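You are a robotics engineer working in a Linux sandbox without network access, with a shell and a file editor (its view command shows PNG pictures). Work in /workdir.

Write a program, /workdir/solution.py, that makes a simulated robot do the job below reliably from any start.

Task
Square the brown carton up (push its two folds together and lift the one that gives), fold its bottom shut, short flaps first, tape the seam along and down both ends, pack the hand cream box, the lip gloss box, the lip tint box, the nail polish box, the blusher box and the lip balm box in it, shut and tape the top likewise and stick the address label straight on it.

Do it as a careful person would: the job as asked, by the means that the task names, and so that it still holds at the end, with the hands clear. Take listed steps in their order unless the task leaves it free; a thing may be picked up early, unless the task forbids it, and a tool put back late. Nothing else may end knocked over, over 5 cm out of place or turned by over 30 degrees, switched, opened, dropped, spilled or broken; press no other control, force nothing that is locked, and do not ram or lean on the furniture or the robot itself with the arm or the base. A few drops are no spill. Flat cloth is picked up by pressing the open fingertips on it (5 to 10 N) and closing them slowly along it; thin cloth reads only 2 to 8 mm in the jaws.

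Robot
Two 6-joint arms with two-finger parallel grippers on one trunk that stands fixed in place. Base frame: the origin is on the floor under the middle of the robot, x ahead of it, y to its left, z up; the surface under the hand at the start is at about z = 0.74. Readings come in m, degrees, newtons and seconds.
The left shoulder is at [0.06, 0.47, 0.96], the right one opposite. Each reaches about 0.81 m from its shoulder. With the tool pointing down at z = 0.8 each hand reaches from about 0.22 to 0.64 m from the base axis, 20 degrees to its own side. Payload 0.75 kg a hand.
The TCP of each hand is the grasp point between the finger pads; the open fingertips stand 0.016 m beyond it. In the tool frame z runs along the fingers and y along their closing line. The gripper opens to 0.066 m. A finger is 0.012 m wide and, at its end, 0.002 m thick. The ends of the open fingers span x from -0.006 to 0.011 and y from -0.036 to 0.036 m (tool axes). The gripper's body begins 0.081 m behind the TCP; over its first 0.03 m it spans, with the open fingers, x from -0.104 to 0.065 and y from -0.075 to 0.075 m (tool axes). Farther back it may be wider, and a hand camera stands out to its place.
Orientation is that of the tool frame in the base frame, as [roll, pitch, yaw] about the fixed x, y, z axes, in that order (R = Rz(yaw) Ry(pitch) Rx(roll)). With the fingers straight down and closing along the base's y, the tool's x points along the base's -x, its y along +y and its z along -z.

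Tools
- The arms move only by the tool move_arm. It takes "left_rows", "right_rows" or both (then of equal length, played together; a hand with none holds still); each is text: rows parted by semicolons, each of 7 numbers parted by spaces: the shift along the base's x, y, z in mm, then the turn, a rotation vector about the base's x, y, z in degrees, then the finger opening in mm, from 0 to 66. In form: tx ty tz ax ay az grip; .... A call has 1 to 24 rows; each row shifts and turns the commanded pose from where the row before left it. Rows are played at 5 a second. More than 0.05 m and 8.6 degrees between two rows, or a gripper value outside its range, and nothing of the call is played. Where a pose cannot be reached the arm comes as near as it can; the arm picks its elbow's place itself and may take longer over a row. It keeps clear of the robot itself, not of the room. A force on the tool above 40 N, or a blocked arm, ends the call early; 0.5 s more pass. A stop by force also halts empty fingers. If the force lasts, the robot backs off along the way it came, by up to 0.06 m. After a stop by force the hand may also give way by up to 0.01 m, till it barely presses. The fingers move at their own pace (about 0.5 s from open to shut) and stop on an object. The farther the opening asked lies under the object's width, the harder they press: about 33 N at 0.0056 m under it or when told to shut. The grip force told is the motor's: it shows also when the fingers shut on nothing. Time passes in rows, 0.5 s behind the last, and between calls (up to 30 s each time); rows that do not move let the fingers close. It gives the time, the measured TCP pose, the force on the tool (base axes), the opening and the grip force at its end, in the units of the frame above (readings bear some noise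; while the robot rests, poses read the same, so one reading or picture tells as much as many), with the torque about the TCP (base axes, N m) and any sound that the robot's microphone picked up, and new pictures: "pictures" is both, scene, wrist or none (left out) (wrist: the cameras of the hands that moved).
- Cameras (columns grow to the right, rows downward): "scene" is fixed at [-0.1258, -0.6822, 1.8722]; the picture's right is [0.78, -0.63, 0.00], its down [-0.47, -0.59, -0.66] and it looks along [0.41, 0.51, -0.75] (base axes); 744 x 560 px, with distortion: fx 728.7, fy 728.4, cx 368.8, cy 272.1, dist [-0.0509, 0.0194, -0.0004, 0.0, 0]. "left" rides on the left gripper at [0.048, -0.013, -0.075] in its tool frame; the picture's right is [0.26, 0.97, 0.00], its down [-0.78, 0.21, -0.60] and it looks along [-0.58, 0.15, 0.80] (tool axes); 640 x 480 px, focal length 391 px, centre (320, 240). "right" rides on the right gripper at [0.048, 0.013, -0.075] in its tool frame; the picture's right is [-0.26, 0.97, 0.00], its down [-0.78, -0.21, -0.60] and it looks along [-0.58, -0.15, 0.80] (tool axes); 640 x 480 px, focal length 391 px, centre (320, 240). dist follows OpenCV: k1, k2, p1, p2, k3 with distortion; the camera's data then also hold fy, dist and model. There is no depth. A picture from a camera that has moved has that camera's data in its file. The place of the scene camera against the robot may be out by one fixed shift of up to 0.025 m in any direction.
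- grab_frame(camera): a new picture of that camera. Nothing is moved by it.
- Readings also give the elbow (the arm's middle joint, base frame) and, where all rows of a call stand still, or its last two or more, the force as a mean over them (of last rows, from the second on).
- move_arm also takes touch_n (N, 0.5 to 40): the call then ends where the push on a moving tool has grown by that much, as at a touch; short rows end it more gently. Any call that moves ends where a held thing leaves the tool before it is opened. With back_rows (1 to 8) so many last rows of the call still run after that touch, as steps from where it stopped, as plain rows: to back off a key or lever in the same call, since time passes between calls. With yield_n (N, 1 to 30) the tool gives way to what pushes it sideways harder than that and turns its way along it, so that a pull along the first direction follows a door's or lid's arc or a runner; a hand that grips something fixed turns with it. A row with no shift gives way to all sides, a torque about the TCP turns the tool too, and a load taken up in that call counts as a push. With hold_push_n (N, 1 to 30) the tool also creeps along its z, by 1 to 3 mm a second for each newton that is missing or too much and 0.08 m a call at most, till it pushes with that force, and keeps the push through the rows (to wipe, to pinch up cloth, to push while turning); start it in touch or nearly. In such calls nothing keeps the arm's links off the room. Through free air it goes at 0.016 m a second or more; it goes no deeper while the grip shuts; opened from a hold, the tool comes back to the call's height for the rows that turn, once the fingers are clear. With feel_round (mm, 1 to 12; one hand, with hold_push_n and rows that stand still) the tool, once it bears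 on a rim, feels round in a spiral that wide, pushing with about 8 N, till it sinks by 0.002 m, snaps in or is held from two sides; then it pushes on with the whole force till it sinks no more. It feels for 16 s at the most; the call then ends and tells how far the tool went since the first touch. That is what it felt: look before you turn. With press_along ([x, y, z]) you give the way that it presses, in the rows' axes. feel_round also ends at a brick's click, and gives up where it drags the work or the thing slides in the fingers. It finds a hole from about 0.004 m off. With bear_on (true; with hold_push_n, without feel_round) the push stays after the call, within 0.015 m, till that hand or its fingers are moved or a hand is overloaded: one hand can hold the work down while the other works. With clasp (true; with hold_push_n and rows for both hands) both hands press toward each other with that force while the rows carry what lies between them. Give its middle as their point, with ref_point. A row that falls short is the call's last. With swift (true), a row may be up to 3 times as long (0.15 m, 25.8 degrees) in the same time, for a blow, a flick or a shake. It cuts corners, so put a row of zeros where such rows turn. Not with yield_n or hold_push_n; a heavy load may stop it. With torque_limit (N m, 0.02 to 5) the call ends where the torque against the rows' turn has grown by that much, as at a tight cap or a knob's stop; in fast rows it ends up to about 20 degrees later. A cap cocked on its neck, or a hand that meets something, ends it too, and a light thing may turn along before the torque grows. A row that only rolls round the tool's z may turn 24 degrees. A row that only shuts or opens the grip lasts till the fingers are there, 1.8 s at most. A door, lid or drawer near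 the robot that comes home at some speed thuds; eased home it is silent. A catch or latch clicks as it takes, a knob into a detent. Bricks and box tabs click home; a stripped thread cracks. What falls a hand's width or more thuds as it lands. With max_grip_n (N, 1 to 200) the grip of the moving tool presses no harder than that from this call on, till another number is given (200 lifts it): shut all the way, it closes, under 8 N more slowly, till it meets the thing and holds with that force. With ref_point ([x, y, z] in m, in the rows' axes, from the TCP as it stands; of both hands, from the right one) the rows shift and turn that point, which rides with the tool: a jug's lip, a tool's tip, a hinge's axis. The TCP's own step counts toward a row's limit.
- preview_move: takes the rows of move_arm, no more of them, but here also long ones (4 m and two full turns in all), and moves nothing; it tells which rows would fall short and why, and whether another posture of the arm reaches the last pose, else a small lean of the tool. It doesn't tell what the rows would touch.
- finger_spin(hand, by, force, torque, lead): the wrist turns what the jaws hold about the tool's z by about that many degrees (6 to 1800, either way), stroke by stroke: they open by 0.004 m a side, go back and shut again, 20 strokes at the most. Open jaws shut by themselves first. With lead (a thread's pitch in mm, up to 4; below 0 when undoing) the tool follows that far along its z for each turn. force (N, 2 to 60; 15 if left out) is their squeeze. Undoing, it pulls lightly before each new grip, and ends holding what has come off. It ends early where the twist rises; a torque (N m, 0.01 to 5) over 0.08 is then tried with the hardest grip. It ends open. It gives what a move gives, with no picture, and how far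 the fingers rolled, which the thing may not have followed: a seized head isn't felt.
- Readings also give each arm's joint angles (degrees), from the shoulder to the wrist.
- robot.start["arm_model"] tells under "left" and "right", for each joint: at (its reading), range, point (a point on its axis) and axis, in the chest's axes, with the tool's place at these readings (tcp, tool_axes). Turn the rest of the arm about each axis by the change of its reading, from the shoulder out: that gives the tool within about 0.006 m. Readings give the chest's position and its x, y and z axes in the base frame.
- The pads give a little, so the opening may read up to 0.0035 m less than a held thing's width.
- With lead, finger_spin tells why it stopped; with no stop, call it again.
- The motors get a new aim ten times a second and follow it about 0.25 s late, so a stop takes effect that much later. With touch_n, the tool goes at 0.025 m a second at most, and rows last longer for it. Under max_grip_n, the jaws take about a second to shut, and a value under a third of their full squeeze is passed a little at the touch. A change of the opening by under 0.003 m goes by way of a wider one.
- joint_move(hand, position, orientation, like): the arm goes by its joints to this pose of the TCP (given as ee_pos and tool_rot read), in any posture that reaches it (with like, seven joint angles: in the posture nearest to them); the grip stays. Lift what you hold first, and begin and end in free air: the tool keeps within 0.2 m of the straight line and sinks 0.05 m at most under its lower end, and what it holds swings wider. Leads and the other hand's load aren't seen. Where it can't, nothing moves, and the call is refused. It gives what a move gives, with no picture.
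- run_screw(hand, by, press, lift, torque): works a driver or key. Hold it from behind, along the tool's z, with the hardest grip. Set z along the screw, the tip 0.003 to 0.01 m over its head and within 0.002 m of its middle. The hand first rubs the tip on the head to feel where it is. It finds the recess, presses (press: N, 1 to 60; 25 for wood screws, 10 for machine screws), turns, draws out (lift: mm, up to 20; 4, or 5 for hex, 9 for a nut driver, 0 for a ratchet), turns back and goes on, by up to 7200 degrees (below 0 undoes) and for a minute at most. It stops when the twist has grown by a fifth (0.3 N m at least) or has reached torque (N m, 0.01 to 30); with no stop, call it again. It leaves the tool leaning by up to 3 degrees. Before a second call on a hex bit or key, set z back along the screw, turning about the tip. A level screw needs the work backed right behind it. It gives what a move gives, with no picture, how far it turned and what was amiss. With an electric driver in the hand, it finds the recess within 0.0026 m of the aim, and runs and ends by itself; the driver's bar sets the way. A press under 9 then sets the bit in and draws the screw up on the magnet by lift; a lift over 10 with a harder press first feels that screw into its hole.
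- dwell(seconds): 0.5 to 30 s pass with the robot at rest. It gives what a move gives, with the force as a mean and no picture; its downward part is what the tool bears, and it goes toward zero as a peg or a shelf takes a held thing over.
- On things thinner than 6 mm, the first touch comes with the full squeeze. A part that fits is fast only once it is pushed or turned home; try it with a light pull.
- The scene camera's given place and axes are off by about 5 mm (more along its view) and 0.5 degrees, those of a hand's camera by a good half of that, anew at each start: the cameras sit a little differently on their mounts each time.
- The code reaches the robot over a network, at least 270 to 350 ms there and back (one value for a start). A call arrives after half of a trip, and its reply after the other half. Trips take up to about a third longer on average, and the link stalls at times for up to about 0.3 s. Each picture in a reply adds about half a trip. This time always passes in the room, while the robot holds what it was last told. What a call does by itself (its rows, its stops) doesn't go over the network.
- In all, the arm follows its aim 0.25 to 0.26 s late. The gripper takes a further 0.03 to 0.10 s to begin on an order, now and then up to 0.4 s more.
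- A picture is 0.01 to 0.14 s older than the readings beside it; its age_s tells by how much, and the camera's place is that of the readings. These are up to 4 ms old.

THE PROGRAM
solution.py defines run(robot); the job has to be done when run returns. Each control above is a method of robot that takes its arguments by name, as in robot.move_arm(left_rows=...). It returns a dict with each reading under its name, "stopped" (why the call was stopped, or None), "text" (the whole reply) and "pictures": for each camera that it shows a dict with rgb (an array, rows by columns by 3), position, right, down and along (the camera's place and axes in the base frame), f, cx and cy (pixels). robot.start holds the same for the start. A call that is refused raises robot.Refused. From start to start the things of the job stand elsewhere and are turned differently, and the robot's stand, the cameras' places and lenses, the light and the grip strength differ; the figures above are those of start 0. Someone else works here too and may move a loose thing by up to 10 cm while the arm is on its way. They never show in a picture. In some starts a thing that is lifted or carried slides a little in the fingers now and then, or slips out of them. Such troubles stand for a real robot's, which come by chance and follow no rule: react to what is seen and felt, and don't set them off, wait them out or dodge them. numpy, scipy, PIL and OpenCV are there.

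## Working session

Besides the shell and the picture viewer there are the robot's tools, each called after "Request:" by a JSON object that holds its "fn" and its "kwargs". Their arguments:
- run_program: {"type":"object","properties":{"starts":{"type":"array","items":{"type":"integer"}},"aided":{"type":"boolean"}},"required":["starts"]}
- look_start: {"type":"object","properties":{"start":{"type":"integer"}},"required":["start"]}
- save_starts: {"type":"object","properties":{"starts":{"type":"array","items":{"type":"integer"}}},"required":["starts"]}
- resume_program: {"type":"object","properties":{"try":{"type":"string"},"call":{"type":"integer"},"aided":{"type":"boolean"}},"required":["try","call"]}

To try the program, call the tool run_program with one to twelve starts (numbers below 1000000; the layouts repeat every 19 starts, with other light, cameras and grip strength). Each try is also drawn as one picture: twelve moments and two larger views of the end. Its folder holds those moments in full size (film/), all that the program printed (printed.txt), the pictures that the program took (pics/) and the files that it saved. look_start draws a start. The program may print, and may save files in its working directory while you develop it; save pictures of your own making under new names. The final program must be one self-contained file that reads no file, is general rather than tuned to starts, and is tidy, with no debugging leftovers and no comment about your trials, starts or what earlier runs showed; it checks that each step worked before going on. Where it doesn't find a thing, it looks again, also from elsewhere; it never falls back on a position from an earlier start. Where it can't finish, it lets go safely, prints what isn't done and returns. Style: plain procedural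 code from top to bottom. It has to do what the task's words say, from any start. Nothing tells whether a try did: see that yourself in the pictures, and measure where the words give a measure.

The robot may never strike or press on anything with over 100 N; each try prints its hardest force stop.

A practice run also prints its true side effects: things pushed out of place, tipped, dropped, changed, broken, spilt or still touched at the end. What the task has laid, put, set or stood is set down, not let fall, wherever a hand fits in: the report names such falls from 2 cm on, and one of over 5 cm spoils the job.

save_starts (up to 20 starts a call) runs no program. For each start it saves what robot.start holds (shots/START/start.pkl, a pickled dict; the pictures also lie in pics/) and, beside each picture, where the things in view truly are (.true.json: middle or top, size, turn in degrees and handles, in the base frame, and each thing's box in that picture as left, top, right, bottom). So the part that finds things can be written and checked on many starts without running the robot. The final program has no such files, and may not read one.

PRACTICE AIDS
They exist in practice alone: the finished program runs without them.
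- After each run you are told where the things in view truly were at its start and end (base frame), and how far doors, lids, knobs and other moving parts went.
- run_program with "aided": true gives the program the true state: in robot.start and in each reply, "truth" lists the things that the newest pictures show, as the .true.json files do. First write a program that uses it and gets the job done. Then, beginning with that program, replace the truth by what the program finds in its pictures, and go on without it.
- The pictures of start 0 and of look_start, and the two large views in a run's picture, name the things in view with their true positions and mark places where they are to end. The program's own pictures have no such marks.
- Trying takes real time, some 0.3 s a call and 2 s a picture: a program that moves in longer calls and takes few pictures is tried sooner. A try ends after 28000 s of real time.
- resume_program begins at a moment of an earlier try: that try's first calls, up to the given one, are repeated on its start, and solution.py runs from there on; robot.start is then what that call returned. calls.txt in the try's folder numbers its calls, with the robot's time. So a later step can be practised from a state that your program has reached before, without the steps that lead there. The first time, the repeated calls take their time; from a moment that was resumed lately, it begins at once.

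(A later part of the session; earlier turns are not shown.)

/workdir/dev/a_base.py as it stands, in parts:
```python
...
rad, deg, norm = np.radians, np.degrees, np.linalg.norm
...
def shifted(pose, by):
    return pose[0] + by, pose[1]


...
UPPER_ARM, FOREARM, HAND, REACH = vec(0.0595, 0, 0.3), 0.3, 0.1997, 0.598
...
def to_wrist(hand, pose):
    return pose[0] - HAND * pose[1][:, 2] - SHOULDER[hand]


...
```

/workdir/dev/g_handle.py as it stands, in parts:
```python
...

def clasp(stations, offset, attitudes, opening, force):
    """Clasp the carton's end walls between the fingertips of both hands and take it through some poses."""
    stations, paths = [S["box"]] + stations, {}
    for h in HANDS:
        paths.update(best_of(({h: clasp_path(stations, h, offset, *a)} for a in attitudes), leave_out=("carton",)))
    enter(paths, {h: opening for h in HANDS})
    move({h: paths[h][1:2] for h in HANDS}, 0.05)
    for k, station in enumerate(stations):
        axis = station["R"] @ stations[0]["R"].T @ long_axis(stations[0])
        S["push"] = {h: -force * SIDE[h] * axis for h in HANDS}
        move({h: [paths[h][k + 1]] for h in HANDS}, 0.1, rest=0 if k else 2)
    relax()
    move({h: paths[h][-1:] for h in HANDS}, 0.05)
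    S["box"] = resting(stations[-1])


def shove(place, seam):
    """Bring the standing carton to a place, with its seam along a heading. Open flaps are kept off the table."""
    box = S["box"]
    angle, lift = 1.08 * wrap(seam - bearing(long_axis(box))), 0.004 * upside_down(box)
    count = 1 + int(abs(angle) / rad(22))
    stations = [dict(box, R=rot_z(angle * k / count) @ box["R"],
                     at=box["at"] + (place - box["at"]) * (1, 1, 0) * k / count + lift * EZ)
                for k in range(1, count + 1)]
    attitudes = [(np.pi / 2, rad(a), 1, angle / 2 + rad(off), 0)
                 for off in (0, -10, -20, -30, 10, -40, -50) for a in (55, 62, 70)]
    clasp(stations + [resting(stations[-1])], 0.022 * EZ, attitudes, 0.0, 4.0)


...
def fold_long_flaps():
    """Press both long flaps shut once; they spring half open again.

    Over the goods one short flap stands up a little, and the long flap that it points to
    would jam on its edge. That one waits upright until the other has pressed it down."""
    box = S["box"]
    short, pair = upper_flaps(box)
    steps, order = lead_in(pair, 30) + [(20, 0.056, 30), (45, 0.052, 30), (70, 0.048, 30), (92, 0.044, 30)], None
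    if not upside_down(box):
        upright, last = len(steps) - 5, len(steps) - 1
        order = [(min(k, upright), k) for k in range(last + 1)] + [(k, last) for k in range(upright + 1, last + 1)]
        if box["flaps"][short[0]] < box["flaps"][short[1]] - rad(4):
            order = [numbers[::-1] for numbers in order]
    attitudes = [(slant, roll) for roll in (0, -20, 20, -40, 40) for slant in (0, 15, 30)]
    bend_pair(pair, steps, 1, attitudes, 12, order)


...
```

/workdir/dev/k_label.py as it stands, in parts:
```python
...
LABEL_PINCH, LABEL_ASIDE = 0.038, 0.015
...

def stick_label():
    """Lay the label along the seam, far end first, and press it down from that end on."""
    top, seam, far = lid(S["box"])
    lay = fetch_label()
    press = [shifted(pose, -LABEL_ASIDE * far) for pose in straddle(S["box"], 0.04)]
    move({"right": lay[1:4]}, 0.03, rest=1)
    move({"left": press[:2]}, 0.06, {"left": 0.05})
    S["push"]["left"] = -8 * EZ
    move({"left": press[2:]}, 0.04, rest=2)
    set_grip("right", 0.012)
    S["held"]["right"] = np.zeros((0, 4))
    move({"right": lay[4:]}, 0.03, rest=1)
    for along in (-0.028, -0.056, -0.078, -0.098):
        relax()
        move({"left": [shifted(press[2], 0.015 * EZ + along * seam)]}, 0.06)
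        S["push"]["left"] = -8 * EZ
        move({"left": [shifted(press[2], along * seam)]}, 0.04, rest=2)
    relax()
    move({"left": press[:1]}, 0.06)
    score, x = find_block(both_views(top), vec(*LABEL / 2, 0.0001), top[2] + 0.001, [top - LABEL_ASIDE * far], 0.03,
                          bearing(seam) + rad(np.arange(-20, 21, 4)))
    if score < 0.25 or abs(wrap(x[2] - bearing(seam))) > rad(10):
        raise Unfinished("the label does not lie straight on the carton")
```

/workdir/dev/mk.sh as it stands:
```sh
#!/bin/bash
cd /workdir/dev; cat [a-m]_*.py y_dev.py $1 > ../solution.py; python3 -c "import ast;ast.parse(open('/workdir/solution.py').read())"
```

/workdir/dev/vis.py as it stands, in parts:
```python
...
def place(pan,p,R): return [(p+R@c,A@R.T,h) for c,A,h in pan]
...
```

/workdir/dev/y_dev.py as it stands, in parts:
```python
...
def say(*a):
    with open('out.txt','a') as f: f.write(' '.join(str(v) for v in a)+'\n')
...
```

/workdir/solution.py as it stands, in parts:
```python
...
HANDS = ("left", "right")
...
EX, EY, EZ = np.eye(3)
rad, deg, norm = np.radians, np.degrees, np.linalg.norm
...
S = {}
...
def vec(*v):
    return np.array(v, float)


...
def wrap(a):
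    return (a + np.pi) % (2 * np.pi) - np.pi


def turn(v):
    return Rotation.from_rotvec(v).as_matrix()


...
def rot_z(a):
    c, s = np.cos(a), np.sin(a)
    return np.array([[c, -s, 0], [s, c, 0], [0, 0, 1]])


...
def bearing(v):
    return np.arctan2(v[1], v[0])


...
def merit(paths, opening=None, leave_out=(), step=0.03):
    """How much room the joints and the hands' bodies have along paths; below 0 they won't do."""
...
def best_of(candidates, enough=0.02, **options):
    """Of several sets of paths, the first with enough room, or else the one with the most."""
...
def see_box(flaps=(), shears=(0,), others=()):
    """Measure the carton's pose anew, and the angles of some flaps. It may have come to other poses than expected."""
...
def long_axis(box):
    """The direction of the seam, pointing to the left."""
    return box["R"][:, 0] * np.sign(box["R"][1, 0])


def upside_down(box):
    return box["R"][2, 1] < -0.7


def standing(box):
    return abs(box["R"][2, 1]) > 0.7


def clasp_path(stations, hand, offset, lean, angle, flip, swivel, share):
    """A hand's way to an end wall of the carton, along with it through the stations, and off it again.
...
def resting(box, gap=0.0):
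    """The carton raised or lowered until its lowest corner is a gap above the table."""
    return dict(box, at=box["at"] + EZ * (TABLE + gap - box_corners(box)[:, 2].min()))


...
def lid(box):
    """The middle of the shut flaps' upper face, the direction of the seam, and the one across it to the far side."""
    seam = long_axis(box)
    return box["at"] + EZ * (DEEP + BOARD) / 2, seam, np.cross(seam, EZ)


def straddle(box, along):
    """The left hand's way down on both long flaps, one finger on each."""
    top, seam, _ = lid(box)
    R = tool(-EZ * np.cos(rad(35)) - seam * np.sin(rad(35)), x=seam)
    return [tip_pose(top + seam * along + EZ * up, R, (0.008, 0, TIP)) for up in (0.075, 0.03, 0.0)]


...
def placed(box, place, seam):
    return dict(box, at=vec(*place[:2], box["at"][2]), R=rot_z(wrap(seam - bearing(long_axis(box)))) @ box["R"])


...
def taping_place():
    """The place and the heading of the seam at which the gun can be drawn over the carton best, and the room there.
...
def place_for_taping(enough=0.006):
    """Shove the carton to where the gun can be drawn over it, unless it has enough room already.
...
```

View /tmp/m102.png

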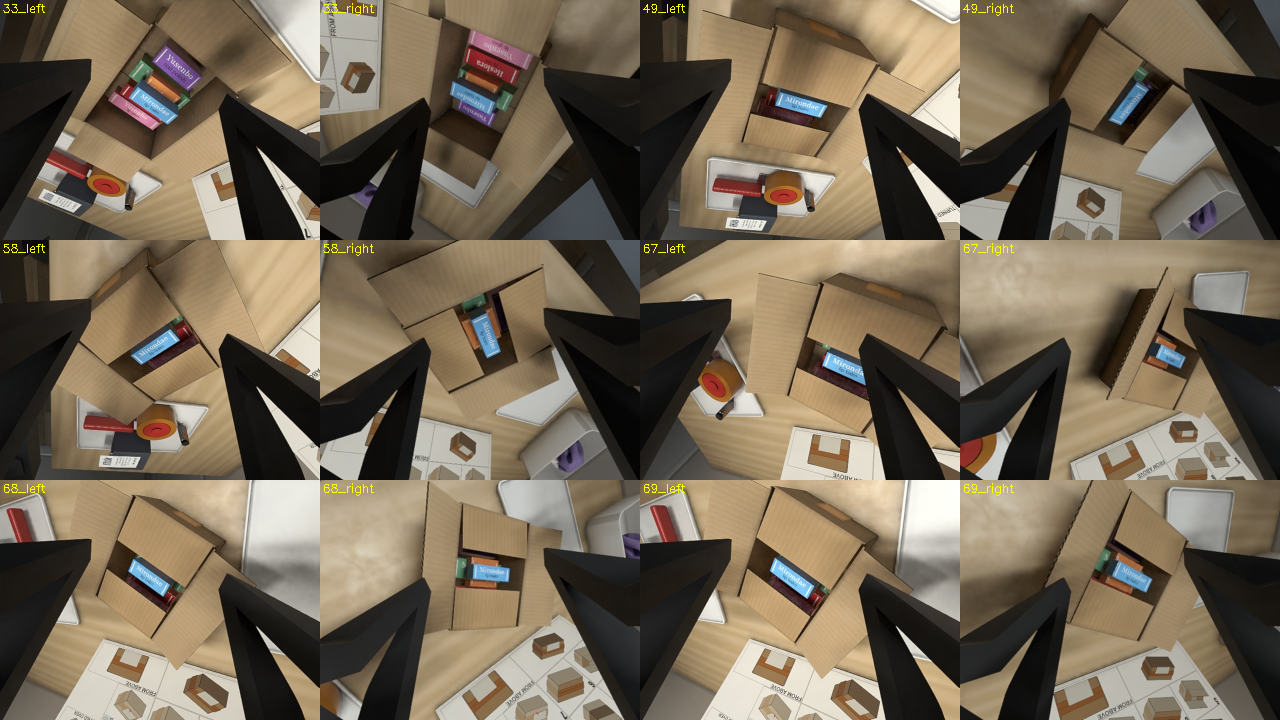

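View /tmp/m109.png

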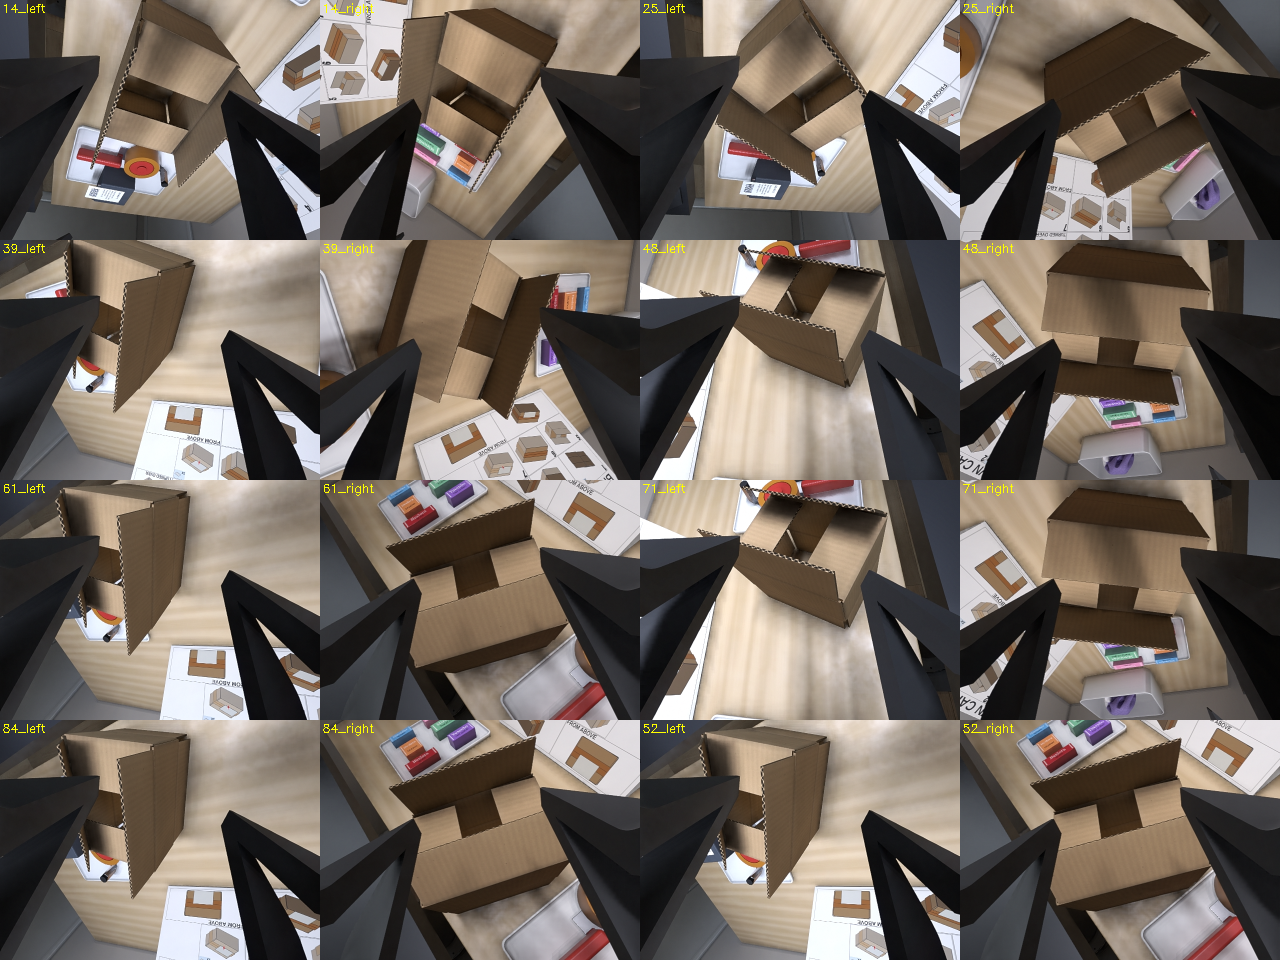

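View /tmp/m95.png

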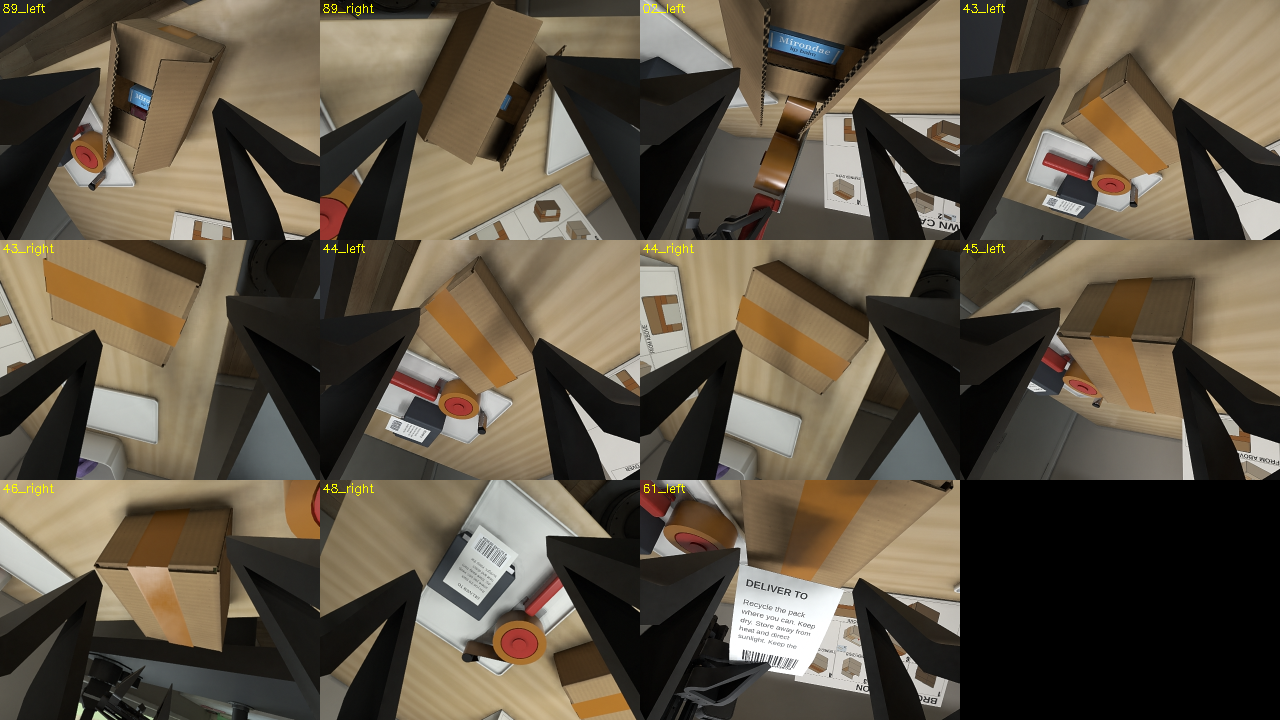

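```bash
cd /workdir/dev; cat mock.py mock_stubs.txt x40.py; sed -n 1,84p c_plan.py
```

```text
"""kinematic mock: python3 mock.py <start> [ckpt.pkl]  runs ../solution.py in /tmp/mock"""
import sys,os,pickle,json,numpy as np,runpy,shutil
from scipy.spatial.transform import Rotation as Rot
D=os.environ.get('MD','/tmp/mock'); os.makedirs(D,exist_ok=True); os.chdir(D)
if os.path.exists('out.txt'): os.remove('out.txt')
G={}; exec(compile(open('/workdir/solution.py').read(),'/workdir/solution.py','exec'),G)
import glob
RES=G.get('RESUME') if len(sys.argv)<2 else None
if RES:
    d=glob.glob('/workdir/runs/%s'%RES[0])[0]; sys.argv.append(str(int(d.split('start')[-1])%19))
st=pickle.load(open(f'/workdir/shots/{sys.argv[1]}/start.pkl','rb'))
class Refused(Exception): pass
class Mock:
    Refused=Refused
    def __init__(s):
        s.start=st; s.cmd={h:G['read_pose'](h,st) for h in G['HANDS']}; s.q={h:G['read_joints'](h,st) for h in G['HANDS']}; s.t=0; s.w={h:0.066 for h in s.q}
        s.truth=json.load(open(f'/workdir/shots/{sys.argv[1]}/pics/000_scene.true.json'))['things']; s.trace=[]
    def rep(s,pics=()):
        r={'stopped':None,'text':'','time_s':round(s.t,1),'truth':s.truth,'pictures':{c:st['pictures'][c] for c in pics}}
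        for h in s.q:
            q=s.q[h]+G['sag'](h,s.q[h])-G['FRICTION']*G['S']['drag'][h]-G['give'](h,G['S']['q'][h],G['S']['push'][h]); p,R=G['fk'](h,q)
            r[h+'_ee_pos']=list(p); r[h+'_tool_rot']=list(Rot.from_matrix(R).as_euler('xyz',degrees=True)); r[h+'_joint angles']=list(np.insert(np.degrees(q*G['JOINT_SIGN'][h]),2,0))
            r[h+'_width']=s.w[h]; r[h+'_ft_force']=[0,0,0]; r[h+'_torque']=[0,0,0]; r[h+'_grip_force']=0
        return r
    def move_arm(s,pictures=None,**a):
        hs=[h for h in s.q if h+'_rows' in a]; rows={h:[np.array(x.split(),float) for x in a[h+'_rows'].split(';')] for h in hs}
        assert len({len(v) for v in rows.values()})==1 and len(rows[hs[0]])<=24
        for k in range(len(rows[hs[0]])):
            for h in hs:
                v=rows[h][k]; assert 0<=v[6]<=66.001
                p,R=s.cmd[h]; s.cmd[h]=(p+v[:3]/1000,Rot.from_rotvec(v[3:6],degrees=True).as_matrix()@R); s.w[h]=v[6]/1000
                q=G['ik'](h,*s.cmd[h],slack=0.15)
                if q is None: G['say']('MOCK unreachable',h,s.cmd[h][0])
                else: s.q[h]=q
            s.t+=0.2; s.trace.append((G['N'][0]+1,dict(s.q),dict(s.w)))
        s.t+=0.9
        return s.rep({None:(),'scene':('scene',),'wrist':hs,'both':hs+['scene']}[pictures])
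    def joint_move(s,hand,position,orientation,like):
        s.cmd[hand]=(np.array(position),Rot.from_euler('xyz',orientation,degrees=True).as_matrix()); s.q[hand]=G['solve'](hand,*s.cmd[hand]); s.t+=2.5
        return s.rep()
    def grab_frame(s,camera): return {'text':'','stopped':None,'pictures':{camera:st['pictures'][camera]},'truth':s.truth}
    def dwell(s,seconds): s.t+=seconds; return s.rep()
m=Mock(); G['MOCK']=True
if RES:
    if isinstance(RES[1],str): ck=pickle.load(open(d+'/ck_%s.pkl'%RES[1],'rb'))[1]
    else:
        e=[e for e in pickle.load(open(d+'/log.pkl','rb')) if e['n']==RES[1]][0]; ck=pickle.loads(e['S']); m.truth=e['r'].get('truth') or m.truth
    m.w=dict(ck['grip']); m.cmd=dict(ck['command']); m.q={h:G['solve'](h,*m.cmd[h]) for h in m.q}; m.t=1
    G['S'].update(ck); m.start=m.rep()
else:
    t=[t for t in m.truth if t['name']=='brown carton']
    if t: pl=np.array([*t[0]['centre'][:2],np.radians(t[0]['yaw'])])
    else:
        t=[t for t in m.truth if t['name']=='brown carton inside'][0]; a=np.radians(t['yaw']); c=t.get('centre') or t['top']; pl=np.array([c[0]-0.042*np.sin(a),c[1]+0.042*np.cos(a),a])
    G['calibrate']=lambda shots,place:({h:(np.zeros(6),np.zeros(6)) for h in G['HANDS']},pl,[99]*9)
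    G['search_flat']=lambda *a:(pl,100)
exec(open('/workdir/dev/mock_stubs.txt').read(),G); G['LAYOUT']=json.load(open('/workdir/dev/all_things.json'))[sys.argv[1]]
G['run'](m); pickle.dump(m.trace,open('trace.pkl','wb'))
print(''.join(l for l in open('out.txt') if not l.startswith(('   T',' #','CKPT','    cpu','=== ','SEEN','PUT','off')) or l.startswith('CKPT end')))

gaps={}
for n,q,w in m.trace[::2]:
    G['S']['held']={h:np.zeros((0,4)) for h in q}; g=G['gap_between'](*(G['balls_of'](h,q[h],w[h]) for h in q)); gaps[n]=min(gaps.get(n,1),g)
ck={l.split()[1]:int(l.split()[3]) for l in open('out.txt') if l.startswith('CKPT')}
if 's6' in ck and 's5' in ck: print('packgap %.3f'%min(g for n,g in gaps.items() if ck['s6']-62<n<ck['s6']),'cpu',[l.split()[1] for l in open('out.txt') if l.startswith('    cpu')])

cv2.imwrite=lambda *a:0
def _lab(): a=LAYOUT['address label']; return vec(*a['centre']),rad(a['yaw'])
def find_gun(shots,near=None): l,a=_lab(); return 0.7,(l*(1,1,0)+rot_z(a)@vec(-0.14,0.036,0.774),rot_z(a+np.pi/2))
def find_label(*a): l,a=_lab(); return 0.7,(l,a+np.pi/2)
def find_hold(shots): return 0.5,gun_hold(rad(float(os.environ.get('GAMMA',38))))
def find_block(shots,half,z,places,reach,yaws=None,colour=None):
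    if colour: t=LAYOUT[colour]; return 0.6,vec(*t['centre'][:2],rad(t['yaw']))
    if half is TOOL_TRAY: l,a=_lab(); return 0.6,vec(*(l+rot_z(a)@vec(-0.07,0.0445,0))[:2],a)
    if half is GOODS_TRAY: return 0.6,vec(*np.mean([LAYOUT[n]['centre'][:2] for n in GOODS],0),rad(LAYOUT['hand cream box']['yaw']))
    return 0.6,vec(*places[0][:2],np.mean(yaws))
def blobs(*a): return []
def fit_box(shots,box,reach,turns,shears,flaps): return 0.6,(dict(box,R=rot_z(rad(np.random.default_rng(N[0]).normal()*1.5))@box['R']))
def see_flat(): both_views(flat_middle(S['flat']))
def holds(*a): return True
def taped(shot,m,a): return np.ones(len(m),bool)
def label_in_hand(*a): return True
_width=width
def width(h): return 0.022
def bare_table(shot,patches):
    import sys
    k=int(sys.argv[1]); edge={0:.26,1:.29,2:.26,5:.25,6:.23,8:.24,9:.255,10:.24,11:.24,12:.24,14:.22}.get(k,.19)
    px=project(shot['camera'],np.concatenate([patches,np.full((*patches.shape[:2],1),TABLE)],2))
    return (patches[...,0]>edge).all(1)



# ---------------------------------------------------------------- keeping clear

# Balls (x, y, z, radius) that cover a finger, and the rest of the hand, in tool axes.
FINGER_BALLS = np.array([[3, 2, 11, 6], [2, 5, -4, 10], [0, 9, -24, 16], [0, 11, -50, 24]]) / 1000
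HAND_BALLS = np.array([[0, y, -94, 22] for y in (-58, -29, 0, 29, 58)]
                      + [[50, 0, -90, 18], [28, 0, -95, 20], [-97, 0, -115, 30], [-60, 0, -112, 24],
                         [-8, 0, -125, 34], [-8, 0, -162, 34], [0, 0, -200, 36]]) / 1000
DOWN = tool(-EZ, x=-EX)
LIFTS = ((0.05, 0), (0, 0.05), (0.1, 0), (0.07, 0.07), (0.15, 0))


def block(centre, yaw, half):
    """An upright box, in the form that boards() gives."""
    return np.array([centre], float), rot_z(yaw).T[None], np.array([half], float)


def joined(boxes):
    return tuple(np.concatenate(part) for part in zip(*boxes))


FURNITURE = joined([block((0.5, 0, TABLE - 0.5), 0, (1, 2, 0.5)), block((-0.3, 0, 0.33), 0, (0.5, 2, 0.5)),
                    block((0, 0, 1.9), 0, (2, 2, 0.5)),
                    (np.array([[0.80, 0, 0.85]]), rot_y(rad(20)).T[None], np.array([[0.12, 0.45, 0.25]]))])


def balls_of(hand, q, opening=None, fingers=True):
    """Balls that cover the arm, the hand and what it holds."""
    p, R, points, _ = chain(hand, q)
    gap = vec(0, (S["grip"][hand] if opening is None else opening) / 2, 0, 0)
    local = [HAND_BALLS]
    if fingers:
        local += [FINGER_BALLS + gap, (FINGER_BALLS + gap) * (1, -1, 1, 1), S["held"][hand]]
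    local = np.vstack(local)
    forearm = np.linspace(points[3], points[2], 7)[1:]
    return np.vstack([np.column_stack([p + local[:, :3] @ R.T, local[:, 3]]),
                      np.column_stack([forearm, np.full(6, 0.036)])])


def surroundings(leave_out=()):
    """Boxes for the furniture and for all things whose place is known."""
    things = dict(S["things"], **({"carton": box_boards(S["box"])} if "box" in S else {}))
    return joined([FURNITURE] + [boxes for name, boxes in things.items() if name not in leave_out])


def gap_to_boxes(balls, boxes):
    centres, axes, halves = boxes
    beyond = np.abs((balls[None, :, :3] - centres[:, None]) @ axes.transpose(0, 2, 1)) - halves[:, None]
    return (norm(np.maximum(beyond, 0), axis=2) + np.minimum(beyond.max(2), 0) - balls[:, 3]).min()


def gap_between(a, b):
    return (norm(a[:, None, :3] - b[None, :, :3], axis=2) - a[:, 3:] - b[:, 3]).min()


def other_hand(hand):
    return HANDS[hand == "left"]


def finer(poses, step=0.03):
    """The poses, with more between them."""
    result = poses[:1]
    for a, b in zip(poses, poses[1:]):
        count = rows_needed(a, b, step * 5)
        result += [between(a, b, (k + 1) / count) for k in range(count)]
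    return result


def merit(paths, opening=None, leave_out=(), step=0.03):
    """How much room the joints and the hands' bodies have along paths; below 0 they won't do."""
    boxes, worst, swept = surroundings(leave_out), np.inf, {}
    for h, path in paths.items():
        track = track_through(h, finer(path, step))
        if track is None:
            return -1.0
        worst = min(worst, 0.1 * min(room_in_joints(q) for q in track),
                    *(gap_to_boxes(balls_of(h, q, fingers=False), boxes) for q in track))
        swept[h] = [balls_of(h, ik(h, *pose), opening) for pose in path]
    if len(paths) == 2:
        worst = min(worst, *(gap_between(a, b) for a, b in zip(swept["left"], swept["right"])))
    return worst
```

```bash
cd /workdir/dev; mkdir -p bak3; cp [a-m]_*.py bak3/; sed -n 1,400p y_dev.py | grep -n "STEPS\|def run\|def say\|def " | head -40; cat x41.py; grep -n "^def run" -A45 y_dev.py; sed -n 195,243p h_square.py; grep -n "def room_for" -A10 [a-m]_*.py; grep -n "def track_through" -A16 [a-m]_*.py; grep -n "def room_in_joints" -A6 [a-m]_*.py
```

```text
7:def call(name, **a):
17:def say(*a):
19:def print(*a): say(*a); builtins.print(*a)
20:def ckpt(name):
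23:def load(robot,path):
25:def T(name):
29:def tr(tag=''):
36:def sh(h,tag=''):
39:def wall():
44:def pics(*cs):
46:def watchdog():
48:    def watch():
57:def staged(k,words,step):
58:    def f():
64:def run(robot):
65:    global STEPS,begin
76:        STEPS=[staged(k,*s) for k,s in enumerate(STEPS)][FIRST:LAST]
82:def tg(*names):
85:def extra():
89:def gs(tag=''):
93:def truth_box(tag=''):
114:def level(b):
119:def truth_things():
122:def why(paths,leave_out=('carton',),opening=None):
129:def best_of(candidates,enough=0.02,**o):
139:def way_to(hand,goal,beside,opening,*a):
145:def truth_hold(apply=False):
153:def sync_box():
156:def gg(tag=''):
161:def ints(v): return '['+' '.join('%.0f'%x for x in v)+']'
162:def st(): truth_box(tag=' '.join(h[0]+ints((where(h)[0]-aim(h)[0])*1000) for h in HANDS))
163:def gd(name):
169:def lt():
173:def aided(): return bool(S['reply'].get('truth')) and 'MOCK' not in globals()
174:def set_off():
178:def watch(name,after):
180:    def g(*a,**k):
186:def who(): return sys._getframe(3).f_code.co_name
187:def boxtxt(b): return 'box %s X%.0f Yz%.0f sh%.0f %s'%(ints(b['at']*1000),deg(bearing(b['R'][:,0])),deg(np.arcsin(np.clip(b['R'][2,1],-1,1))),deg(b['shear']),ints(deg(b['flaps'])))
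188:def _move(r,paths,*a,**k):
FIRST,LAST,RESUME=3,5,('057_start35','s2')
64:def run(robot):
65-    global STEPS,begin
66-    watchdog()
67-    try:
68-        if robot.start['time_s']!=0:
69-            d=glob.glob('/workdir/runs/%s'%RESUME[0])[0]
70-            if isinstance(RESUME[1],str): load(robot,d+'/ck_%s.pkl'%RESUME[1])
71-            else:
72-                e=[e for e in pickle.load(open(d+'/log.pkl','rb')) if e['n']==RESUME[1]][0]
73-                S.clear(); S.update(pickle.loads(e['S'])); S['fingers']=pickle.load(open(d+'/ck_s0.pkl','rb'))[1]['fingers']; S['robot']=robot; S['reply']={**e['r'],**robot.start}; N[0]=e['n']
74-                if e['r']['stopped']: take_stop(HANDS)
75-            begin=lambda r:None
76-        STEPS=[staged(k,*s) for k,s in enumerate(STEPS)][FIRST:LAST]
77-        _run(robot)
78-    except Exception: say(traceback.format_exc()); builtins.print('CRASH',traceback.format_exc()[-300:])
79-    finally:
80-        try: ckpt('end')
81-        finally: pickle.dump(LOG,open('log.pkl','wb'))
82-def tg(*names):
83-    for n in names:
84-        t=T(n); say('   ',n,t and {k:v for k,v in t.items() if k not in('name','box','size')})
85-def extra():
86-    known=('hand cream','lip ','nail','blusher','address','brown carton','label feeder','white','red tape gun')
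87-    for t in S['reply'].get('truth') or []:
88-        if not t['name'].startswith(known): say('   X',{k:v for k,v in t.items() if k!='box'})
89-def gs(tag=''):
90-    t=T('red tape gun'); h='right'; p,R=where(h); a=aim(h); c=T('brown carton')
91-    say(tag,'#%d'%N[0],'err',((p-a[0])*1000).round(1),deg(turn_of(R@a[1].T)).round(1),'F',S['reply'][h+'_ft_force'],'w',width(h),'gun',t and (t['centre'],t['yaw'],t['tilt']),'cart',c and (c['centre'],c['yaw'],c['tilt'])); extra()
92-NAMES=['front','right','back','left']
93-def truth_box(tag=''):
94-    off=S.get('off',vec(0.005,0.003,0))
95-    """carton state from the truth of the newest pictures"""
96-    old=S.get('tbox') or dict(shear=np.pi/2,flaps=np.zeros(8))
97-    fl=old['flaps'].copy(); w=wall(); shear=rad(w) if w else old['shear']
98-    items=[(0,T('brown carton'))]+[(k,T('brown carton %s wall'%NAMES[k])) for k in (1,2,3)]
99-    for e,end in enumerate(('bottom','top')):
100-        for k in range(4):
101-            t=T('brown carton %s %s flap'%(NAMES[k],end)); items.append((4+4*e+k,t))
102-            if t: fl[4*e+k]=rad(t['now'])
103-    b=dict(at=np.zeros(3),R=np.eye(3),shear=shear,flaps=fl); C,A,H=box_boards(b)
104-    P=[];Q=[]
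105-    for k,t in items:
106-        if t:
107-            P.append(C[k]); Q.append(t['centre'])
108-            if k>=4: P.append(C[k]-A[k,1]*FLAP/2); Q.append(t['pivot'])
109-    if len(P)<3: say('   #%d'%N[0],tag); return old
def bench(rightmost=-0.04):
    """The place between the trays where the carton stands to be folded and packed."""
    places = [vec(0.385, y, TABLE) for y in np.arange(rightmost, 0.08, 0.005)]
    return max(places, key=lambda p: min(room_for(rim(p, np.pi / 2, OUTER[[0, 2]])), 0.075)
               + min(room_for(rim(p, np.pi / 2, OUTER[[0, 2]])), 0.02) - 0.7 * abs(p[1] - 0.025))


def open_flat_carton():
    """Raise the walls until the carton lies there as a leaning tube."""
    first = 2
    for height, strength in ((0.0073, 15), (0.0065, 17), (0.0078, 18), (0.006, 19), (0.007, 19), (0.0082, 19),
                             (0.0065, 19)):
        if first == 2:
            lay_flat_out()
        reached = raise_fold(height, strength, first)
        if max(reached - 44, first) > 6:
            S["box"] = lying_open(S["flat"], rad(max(reached - 36, first)))
            see_box(shears=(-40, -32, -24, -16, -8, 0, 8))
            if S["box"]["shear"] > rad(34):
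                return
            S["flat"], first = flat_place(S["box"]), deg(S.pop("box")["shear"])
        if first < 6:
            first = 2
            see_flat()
    raise Unfinished("the fold does not give")


def stand_on_bench():
    """Stand the lying carton on its far end."""
    for _ in range(3):
        lying = S["box"]
        stand_up(bench(), rad(90))
        open_end = range(4, 8) if S["box"]["R"][2, 1] > 0 else range(4)
        see_box(open_end, (-6, 0, 6) if lying["shear"] < rad(80) else (0,), [lying])
        if standing(S["box"]):
            return
    raise Unfinished("the carton does not stand")


def square_carton():
    open_flat_carton()
    stand_on_bench()
    for _ in range(3):
        set_creases()
        see_box(range(4), (-30, -20, -12, -6, 0, 6))
        if S["box"]["shear"] > rad(86):
            return
    if S["box"]["shear"] < rad(80):
        raise Unfinished("the carton does not stay square")
h_square.py:5:def room_for(points, radius=0.0):
h_square.py-6-    """How far points on the table are from the trays, the card and the robot's stand."""
h_square.py-7-    balls = np.column_stack([points[:, :2], np.full(len(points), TABLE + 0.006), np.full(len(points), radius)])
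h_square.py-8-    flat = [(c * (1, 1, 0) + (TABLE + 0.006) * EZ, a, h + EZ) for c, a, h in S["things"].values()]
h_square.py-9-    return min(gap_to_boxes(balls, joined(flat)), points[:, 0].min() - 0.2)
h_square.py-10-
h_square.py-11-
h_square.py-12-def rim(middle, yaw, half):
h_square.py-13-    """Points round a rectangle on the table."""
h_square.py-14-    square = [(a, b) for a in np.linspace(-1, 1, 7) for b in np.linspace(-1, 1, 7) if max(abs(a), abs(b)) == 1]
h_square.py-15-    return middle[:2] + (np.array(square) * half) @ rot_z(yaw)[:2, :2].T
a_base.py:260:def track_through(hand, poses, slack=0.0):
a_base.py-261-    """Joint angles along the poses, or None if they do not follow each other within the limits."""
a_base.py-262-    track = []
a_base.py-263-    for p, R in poses:
a_base.py-264-        q = ik(hand, p, R, slack)
a_base.py-265-        if q is None or (track and np.abs(q - track[-1]).max() > 1.0):
a_base.py-266-            return None
a_base.py-267-        track.append(q)
a_base.py-268-    return track
a_base.py-269-
a_base.py-270-
a_base.py-271-def to_wrist(hand, pose):
a_base.py-272-    return pose[0] - HAND * pose[1][:, 2] - SHOULDER[hand]
a_base.py-273-
a_base.py-274-
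a_base.py-275-def within_reach(hand, pose):
a_base.py-276-    """A pose that is just out of reach, drawn in toward the shoulder."""
a_base.py:129:def room_in_joints(q):
a_base.py-130-    """How far the joints are from their limits, the stretched elbow and the straight wrist."""
a_base.py-131-    return -1.0 if q is None else min((q - LIMITS[:, 0]).min(), (LIMITS[:, 1] - q).min())
a_base.py-132-
a_base.py-133-
a_base.py-134-def ik(hand, p, R, slack=0.0):
a_base.py-135-    q = solve(hand, p, R)
```

```bash
cd /workdir/dev; sed -n 117,138p y_dev.py; cat > x42.py <<'EOF'
FIRST,LAST,RESUME=0,3,None
def probe():
    S["box"]=resting(dict(at=vec(0.385,0,0.8),R=rot_z(rad(90))@rot_x(rad(90)) if 'rot_x' in globals() else rot_z(rad(90))@turn(EX*np.pi/2),shear=np.pi/2,flaps=rad([90]*4+[-70,88,-70,88])))
    S["box"]=resting(S["box"])
    say('upside',upside_down(S["box"]),standing(S["box"]))
    (place,seam),w=taping_place(); say('TP',place,deg(seam),w)
    base=S["box"]
    for at,sm in (((0.435,0.07),146),((0.43,-0.09),162),((0.47,0.0),150),((0.45,0.05),150),((0.40,0.10),150),((0.33,-0.11),153),((0.30,0.02),150),((0.46,-0.05),150)):
        box=placed(base,vec(*at,0),rad(sm)); S["box"]=box
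        angle=1.08*wrap(seam-bearing(long_axis(box)))
        stations=[box,dict(box,R=rot_z(angle)@box["R"],at=box["at"]+(place-box["at"])*(1,1,0))]
        out=[]
        for h in HANDS:
            old=max(merit({h:clasp_path(stations,h,0.022*EZ,np.pi/2,rad(a),1,angle/2+rad(off),0)},leave_out=("carton",)) for off in (0,-10,-20,-30,10,-40,-50) for a in (55,62,70))
            new=max((merit({h:clasp_path(stations,h,0.022*EZ,rad(lean),rad(a),flip,angle/2+rad(off),0)},leave_out=("carton",)),off,a,lean,flip) for off in (0,-20,-40,-60,-75,20) for a in (45,55,70,80) for lean in (90,) for flip in (1,-1))
            out.append((h,round(old,3),np.round(new,3).tolist()))
        say(at,sm,out,'press',round(merit({"left":straddle(box,-0.058)},leave_out=("carton",)),3))
STEPS=STEPS[:2]+(("probe",probe),)
EOF
./mk.sh x42.py; for k in 7 0; do (MD=/tmp/mock$k timeout 100 python3 mock.py $k > /tmp/p$k.txt 2>&1 &) ; done; sleep 1; while pgrep -f mock.py >/dev/null; do sleep 1; done; cat /tmp/p7.txt /tmp/p0.txt | cut -c1-250; cp final_v1.py ../solution.py
```

```text
    return dict(b,R=turn(a)@R)

def truth_things():
    for t in json.load(open('/workdir/dev/things11.json')):
        S['things'][t['name']]=block(vec(*t['centre'])+(0.005,0.003,0),rad(t['yaw']),np.array(t['size'])/2)
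def why(paths,leave_out=('carton',),opening=None):
    boxes=surroundings(leave_out)
    for h,path in paths.items():
        for pose in path:
            q=solve(h,*pose)
            say('  why',h,pose[0].round(3),'z',pose[1][:,2].round(2),None if q is None else (deg(q).round().astype(int),'gap %.3f'%gap_to_boxes(balls_of(h,q,fingers=False),boxes)))
_best_of=best_of
def best_of(candidates,enough=0.02,**o):
    candidates=list(candidates)
    try:
        r=_best_of(candidates,enough,**o); m=merit(r,**o)
        if m<0.006 or 'MOCK' not in globals(): say('   best',sys._getframe(1).f_code.co_name,[c is r for c in candidates].index(True),'%.3f'%m)
        return r
    except Unfinished:
        for c in candidates[:int(os.environ.get('WHY',2))]: say('cand'); why(c,o.get('leave_out',()))
        raise
_way_to=way_to
upside False True
taping place [ 0.385 -0.006  0.74 ] 150 room 0.015 now -1.000
TP [ 0.385 -0.006  0.74 ] 150.0 0.015
(0.435, 0.07) 146 [('left', np.float64(0.04), [0.059, -60.0, 80.0, 90.0, 1.0]), ('right', -1.0, [0.023, -75.0, 45.0, 90.0, 1.0])] press 0.032
(0.43, -0.09) 162 [('left', np.float64(0.037), [0.04, -75.0, 45.0, 90.0, 1.0]), ('right', np.float64(0.016), [0.036, -75.0, 55.0, 90.0, 1.0])] press -1.0
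(0.47, 0.0) 150 [('left', np.float64(0.047), [0.049, -20.0, 80.0, 90.0, 1.0]), ('right', -1.0, [0.023, -75.0, 45.0, 90.0, 1.0])] press 0.018
(0.45, 0.05) 150 [('left', np.float64(0.045), [0.061, -40.0, 80.0, 90.0, 1.0]), ('right', -1.0, [0.019, -75.0, 45.0, 90.0, 1.0])] press 0.039
(0.4, 0.1) 150 [('left', np.float64(0.034), [0.058, -75.0, 80.0, 90.0, -1.0]), ('right', -1.0, [0.022, -75.0, 45.0, 90.0, 1.0])] press 0.025
(0.33, -0.11) 153 [('left', np.float64(0.041), [0.044, -75.0, 70.0, 90.0, -1.0]), ('right', np.float64(0.031), [0.038, -75.0, 70.0, 90.0, -1.0])] press -1.0
(0.3, 0.02) 150 [('left', np.float64(0.045), [0.058, 0.0, 80.0, 90.0, 1.0]), ('right', np.float64(0.031), [0.038, -60.0, 55.0, 90.0, 1.0])] press 0.041
(0.46, -0.05) 150 [('left', np.float64(0.045), [0.045, 0.0, 70.0, 90.0, 1.0]), ('right', np.float64(0.01), [0.033, -75.0, 45.0, 90.0, 1.0])] press -1.0
CKPT end call 20 t 60.4

upside False True
taping place [ 0.385 -0.006  0.74 ] 150 room 0.015 now -1.000
TP [ 0.385 -0.006  0.74 ] 150.0 0.015
(0.435, 0.07) 146 [('left', np.float64(0.04), [0.059, -60.0, 80.0, 90.0, 1.0]), ('right', -1.0, [0.023, -75.0, 45.0, 90.0, 1.0])] press 0.032
(0.43, -0.09) 162 [('left', np.float64(0.037), [0.04, -75.0, 45.0, 90.0, 1.0]), ('right', np.float64(0.016), [0.036, -75.0, 55.0, 90.0, 1.0])] press -1.0
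(0.47, 0.0) 150 [('left', np.float64(0.047), [0.049, -20.0, 80.0, 90.0, 1.0]), ('right', -1.0, [0.023, -75.0, 45.0, 90.0, 1.0])] press 0.018
(0.45, 0.05) 150 [('left', np.float64(0.045), [0.061, -40.0, 80.0, 90.0, 1.0]), ('right', -1.0, [0.019, -75.0, 45.0, 90.0, 1.0])] press 0.039
(0.4, 0.1) 150 [('left', np.float64(0.034), [0.058, -75.0, 80.0, 90.0, -1.0]), ('right', -1.0, [0.022, -75.0, 45.0, 90.0, 1.0])] press 0.025
(0.33, -0.11) 153 [('left', np.float64(0.041), [0.044, -75.0, 70.0, 90.0, -1.0]), ('right', np.float64(0.031), [0.038, -75.0, 70.0, 90.0, -1.0])] press -1.0
(0.3, 0.02) 150 [('left', np.float64(0.045), [0.058, 0.0, 80.0, 90.0, 1.0]), ('right', np.float64(0.031), [0.038, -60.0, 55.0, 90.0, 1.0])] press 0.041
(0.46, -0.05) 150 [('left', np.float64(0.045), [0.045, 0.0, 70.0, 90.0, 1.0]), ('right', np.float64(0.01), [0.033, -75.0, 45.0, 90.0, 1.0])] press -1.0
CKPT end call 20 t 60.8
```

```bash
cd /workdir/dev; python3 - <<'EOF'
import re
def sub(f,a,b):
    s=open(f).read(); assert s.count(a)==1,(f,a); open(f,'w').write(s.replace(a,b))
sub('g_handle.py','''def clasp(stations, offset, attitudes, opening, force):
    """Clasp the carton's end walls between the fingertips of both hands and take it through some poses."""
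    stations, paths = [S["box"]] + stations, {}
    for h in HANDS:
        paths.update(best_of(({h: clasp_path(stations, h, offset, *a)} for a in attitudes), leave_out=("carton",)))
''','''def clasp(stations, offset, attitudes, opening, force, spare=()):
    """Clasp the carton's end walls between the fingertips of both hands and take it through some poses.

    A hand that has no room in any of the attitudes takes the first spare one that will do."""
    stations, paths = [S["box"]] + stations, {}
    for h in HANDS:
        try:
            paths.update(best_of(({h: clasp_path(stations, h, offset, *a)} for a in attitudes), leave_out=("carton",)))
        except Unfinished:
            paths.update(best_of(({h: clasp_path(stations, h, offset, *a)} for a in spare), 0.004,
                                 leave_out=("carton",)))
''')
sub('g_handle.py','''    clasp(stations + [resting(stations[-1])], 0.022 * EZ, attitudes, 0.0, 4.0)
''','''    sidelong = [(np.pi / 2, rad(a), 1, rad(off), 0) for off in (-45, -55, -62, -69, -76, -83) for a in (55, 45, 36)]
    clasp(stations + [resting(stations[-1])], 0.022 * EZ, attitudes, 0.0, 4.0, sidelong)
''')
sub('g_handle.py','''    would jam on its edge. That one waits upright until the other has pressed it down."""
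''','''    would jam on its edge. That one waits upright until the other has pressed it down.
    A flap that is half shut already goes first as well, and its hand holds the carton down."""
''')
sub('g_handle.py','''    if not upside_down(box):
        upright, last = len(steps) - 5, len(steps) - 1
        order = [(min(k, upright), k) for k in range(last + 1)] + [(k, last) for k in range(upright + 1, last + 1)]
        if box["flaps"][short[0]] < box["flaps"][short[1]] - rad(4):
            order = [numbers[::-1] for numbers in order]
''','''    if upside_down(box):
        ahead = box["flaps"][pair[0]] - box["flaps"][pair[1]]
        in_turn, reverse = abs(ahead) > rad(22), ahead > 0
    else:
        in_turn, reverse = True, box["flaps"][short[0]] < box["flaps"][short[1]] - rad(4)
    if in_turn:
        upright, last = len(steps) - 5, len(steps) - 1
        order = [(min(k, upright), k) for k in range(last + 1)] + [(k, last) for k in range(upright + 1, last + 1)]
        if reverse:
            order = [numbers[::-1] for numbers in order]
''')
sub('g_handle.py','''    A flap that is half shut already goes first as well, and its hand holds the carton down."""''',
'''    On the empty carton, a flap that is half shut already goes first, and its hand holds the carton down."""''')
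sub('k_label.py','''def stick_label():
    """Lay the label along the seam, far end first, and press it down from that end on."""
    top, seam, far = lid(S["box"])
''','''def place_for_label():
    """Fetch the carton back if the left hand would not reach the whole of the label's place."""
    for _ in range(2):
        farthest = shifted(straddle(S["box"], -0.058)[2], -LABEL_ASIDE * lid(S["box"])[2])
        if norm(to_wrist("left", farthest)) > REACH + 0.01:
            shove(*taping_place()[0])
            see_box()


def stick_label():
    """Lay the label along the seam, far end first, and press it down from that end on."""
    place_for_label()
    top, seam, far = lid(S["box"])
''')
EOF
sed -n 271,325p a_base.py; cat > x42.py <<'EOF'
FIRST,LAST,RESUME=0,3,None
def probe():
    S["box"]=resting(dict(at=vec(0.385,0,0.8),R=rot_z(rad(90))@turn(EX*np.pi/2),shear=np.pi/2,flaps=rad([90]*4+[-70,88,-70,88])))
    base=S["box"]
    for at,sm in (((0.385,-0.006),150),((0.385,-0.03),150),((0.40,-0.04),150),((0.43,-0.09),162),((0.33,-0.11),153),((0.46,-0.05),150)):
        box=placed(base,vec(*at,0),rad(sm))
        f=shifted(straddle(box,-0.058)[2],-LABEL_ASIDE*lid(box)[2]); say(at,sm,round(norm(to_wrist("left",f))-REACH,3))
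    for at,sm in (((0.435,0.07),146),((0.47,0.0),150),((0.40,0.10),150),((0.47,0.06),155)):
        S["box"]=placed(base,vec(*at,0),rad(sm))
        try: place_for_taping(); say(at,'ok',S["box"]["at"].round(3))
        except Unfinished as e: say(at,'FAIL',e)
    S["box"]=placed(dict(base,flaps=rad([90]*8)),vec(0.43,-0.09,0),rad(162))
    stick_label(); say('label ok',S["box"]["at"].round(3))
    up=resting(dict(base,R=rot_z(rad(90))@turn(-EX*np.pi/2),flaps=rad([42,88,4,88]+[0]*4)))
    for fl in ([42,88,4,88],[4,88,42,88]):
        S["box"]=placed(dict(up,flaps=rad(fl+[0]*4)),vec(0.385,-0.03,0),rad(150)); fold_long_flaps(); say('fold ok',upside_down(S["box"]))
STEPS=STEPS[:2]+(("probe",probe),)
EOF
./mk.sh x42.py; for k in 7 0; do (WHY=0 MD=/tmp/mock$k timeout 100 python3 mock.py $k > /tmp/p$k.txt 2>&1 &) ; done; sleep 1; while pgrep -f "python3 mock.py" >/dev/null; do sleep 1; done; cat /tmp/p7.txt /tmp/p0.txt | cut -c1-250; cp final_v1.py ../solution.py
```

```text
def to_wrist(hand, pose):
    return pose[0] - HAND * pose[1][:, 2] - SHOULDER[hand]


def within_reach(hand, pose):
    """A pose that is just out of reach, drawn in toward the shoulder."""
    arm = to_wrist(hand, pose)
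    return shifted(pose, -unit(arm) * np.clip(norm(arm) - REACH, 0, 0.012))


def move(paths, speed=0.1, grip=None, rest=0, **options):
    """Move the hands in step, in straight lines through their lists of poses."""
    last = {h: aim(h) for h in paths}
    poses = {h: [] for h in paths}
    for k in range(max(len(p) for p in paths.values())):
        goal = {h: p[min(k, len(p) - 1)] for h, p in paths.items()}
        count = max(rows_needed(last[h], goal[h], speed) for h in paths)
        for h in paths:
            poses[h] += [within_reach(h, between(last[h], goal[h], (i + 1) / count)) for i in range(count)]
        last = goal
    tracks = {}
    for h in paths:
        track = track_through(h, [aim(h)] + poses[h] + poses[h][-1:] * rest, rad(5))
        if track is None:
            raise Unfinished("the %s hand cannot reach %s" % (h, np.round(last[h][0], 2)))
        opening = (grip or {}).get(h, S["grip"][h])
        tracks[h] = [(q, opening) for q in track[1:]]
    return play(tracks, **options)


def set_grip(hand, opening, rest=2, **options):
    return play({hand: [(S["q"][hand], opening)] * (1 + rest)}, **options)


def relax():
    S["push"] = {h: np.zeros(3) for h in HANDS}


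def joint_line(hand, q0, q1, step=0.04):
    count = max(1, int(np.abs(q1 - q0).max() / rad(14)))
    for _ in range(60):
        track = [q0 + (q1 - q0) * k / count for k in range(count + 1)]
        poses = [fk(hand, q) for q in track]
        if all(norm(b[0] - a[0]) < step and norm(turn_of(b[1] @ a[1].T)) < rad(7.3)
               for a, b in zip(poses, poses[1:])):
            break
        count += 1 + count // 10
    return track[1:]


def joint_track(hand, stations):
    track = [S["q"][hand]]
    for q in stations:
        track += joint_line(hand, track[-1], q)
    return track[1:]
(0.385, -0.006) 150 -0.064
(0.385, -0.03) 150 -0.043
(0.4, -0.04) 150 -0.027
(0.43, -0.09) 162 0.041
(0.33, -0.11) 153 0.009
(0.46, -0.05) 150 0.013
taping place [ 0.385 -0.006  0.74 ] 150 room 0.015 now -1.000
(0.435, 0.07) ok [ 0.385 -0.006  0.79 ]
taping place [ 0.385 -0.006  0.74 ] 150 room 0.015 now -1.000
   best clasp 6 0.005
(0.47, 0.0) ok [ 0.385 -0.006  0.79 ]
taping place [ 0.385 -0.006  0.74 ] 150 room 0.015 now -1.000
   best clasp 4 0.005
(0.4, 0.1) ok [ 0.385 -0.006  0.79 ]
taping place [ 0.385 -0.006  0.74 ] 150 room 0.015 now -1.000
(0.47, 0.06) ok [ 0.385 -0.006  0.79 ]
taping place [ 0.385 -0.006  0.74 ] 150 room 0.015 now 0.020
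label ok [ 0.385 -0.006  0.79 ]
fold ok True
fold ok True
CKPT end call 111 t 303.6

(0.385, -0.006) 150 -0.064
(0.385, -0.03) 150 -0.043
(0.4, -0.04) 150 -0.027
(0.43, -0.09) 162 0.041
(0.33, -0.11) 153 0.009
(0.46, -0.05) 150 0.013
taping place [ 0.385 -0.006  0.74 ] 150 room 0.015 now -1.000
(0.435, 0.07) ok [ 0.385 -0.006  0.79 ]
taping place [ 0.385 -0.006  0.74 ] 150 room 0.015 now -1.000
   best clasp 6 0.005
(0.47, 0.0) ok [ 0.385 -0.006  0.79 ]
taping place [ 0.385 -0.006  0.74 ] 150 room 0.015 now -1.000
   best clasp 4 0.005
(0.4, 0.1) ok [ 0.385 -0.006  0.79 ]
taping place [ 0.385 -0.006  0.74 ] 150 room 0.015 now -1.000
(0.47, 0.06) ok [ 0.385 -0.006  0.79 ]
taping place [ 0.385 -0.006  0.74 ] 150 room 0.015 now 0.020
label ok [ 0.385 -0.006  0.79 ]
fold ok True
fold ok True
CKPT end call 113 t 315.2
```

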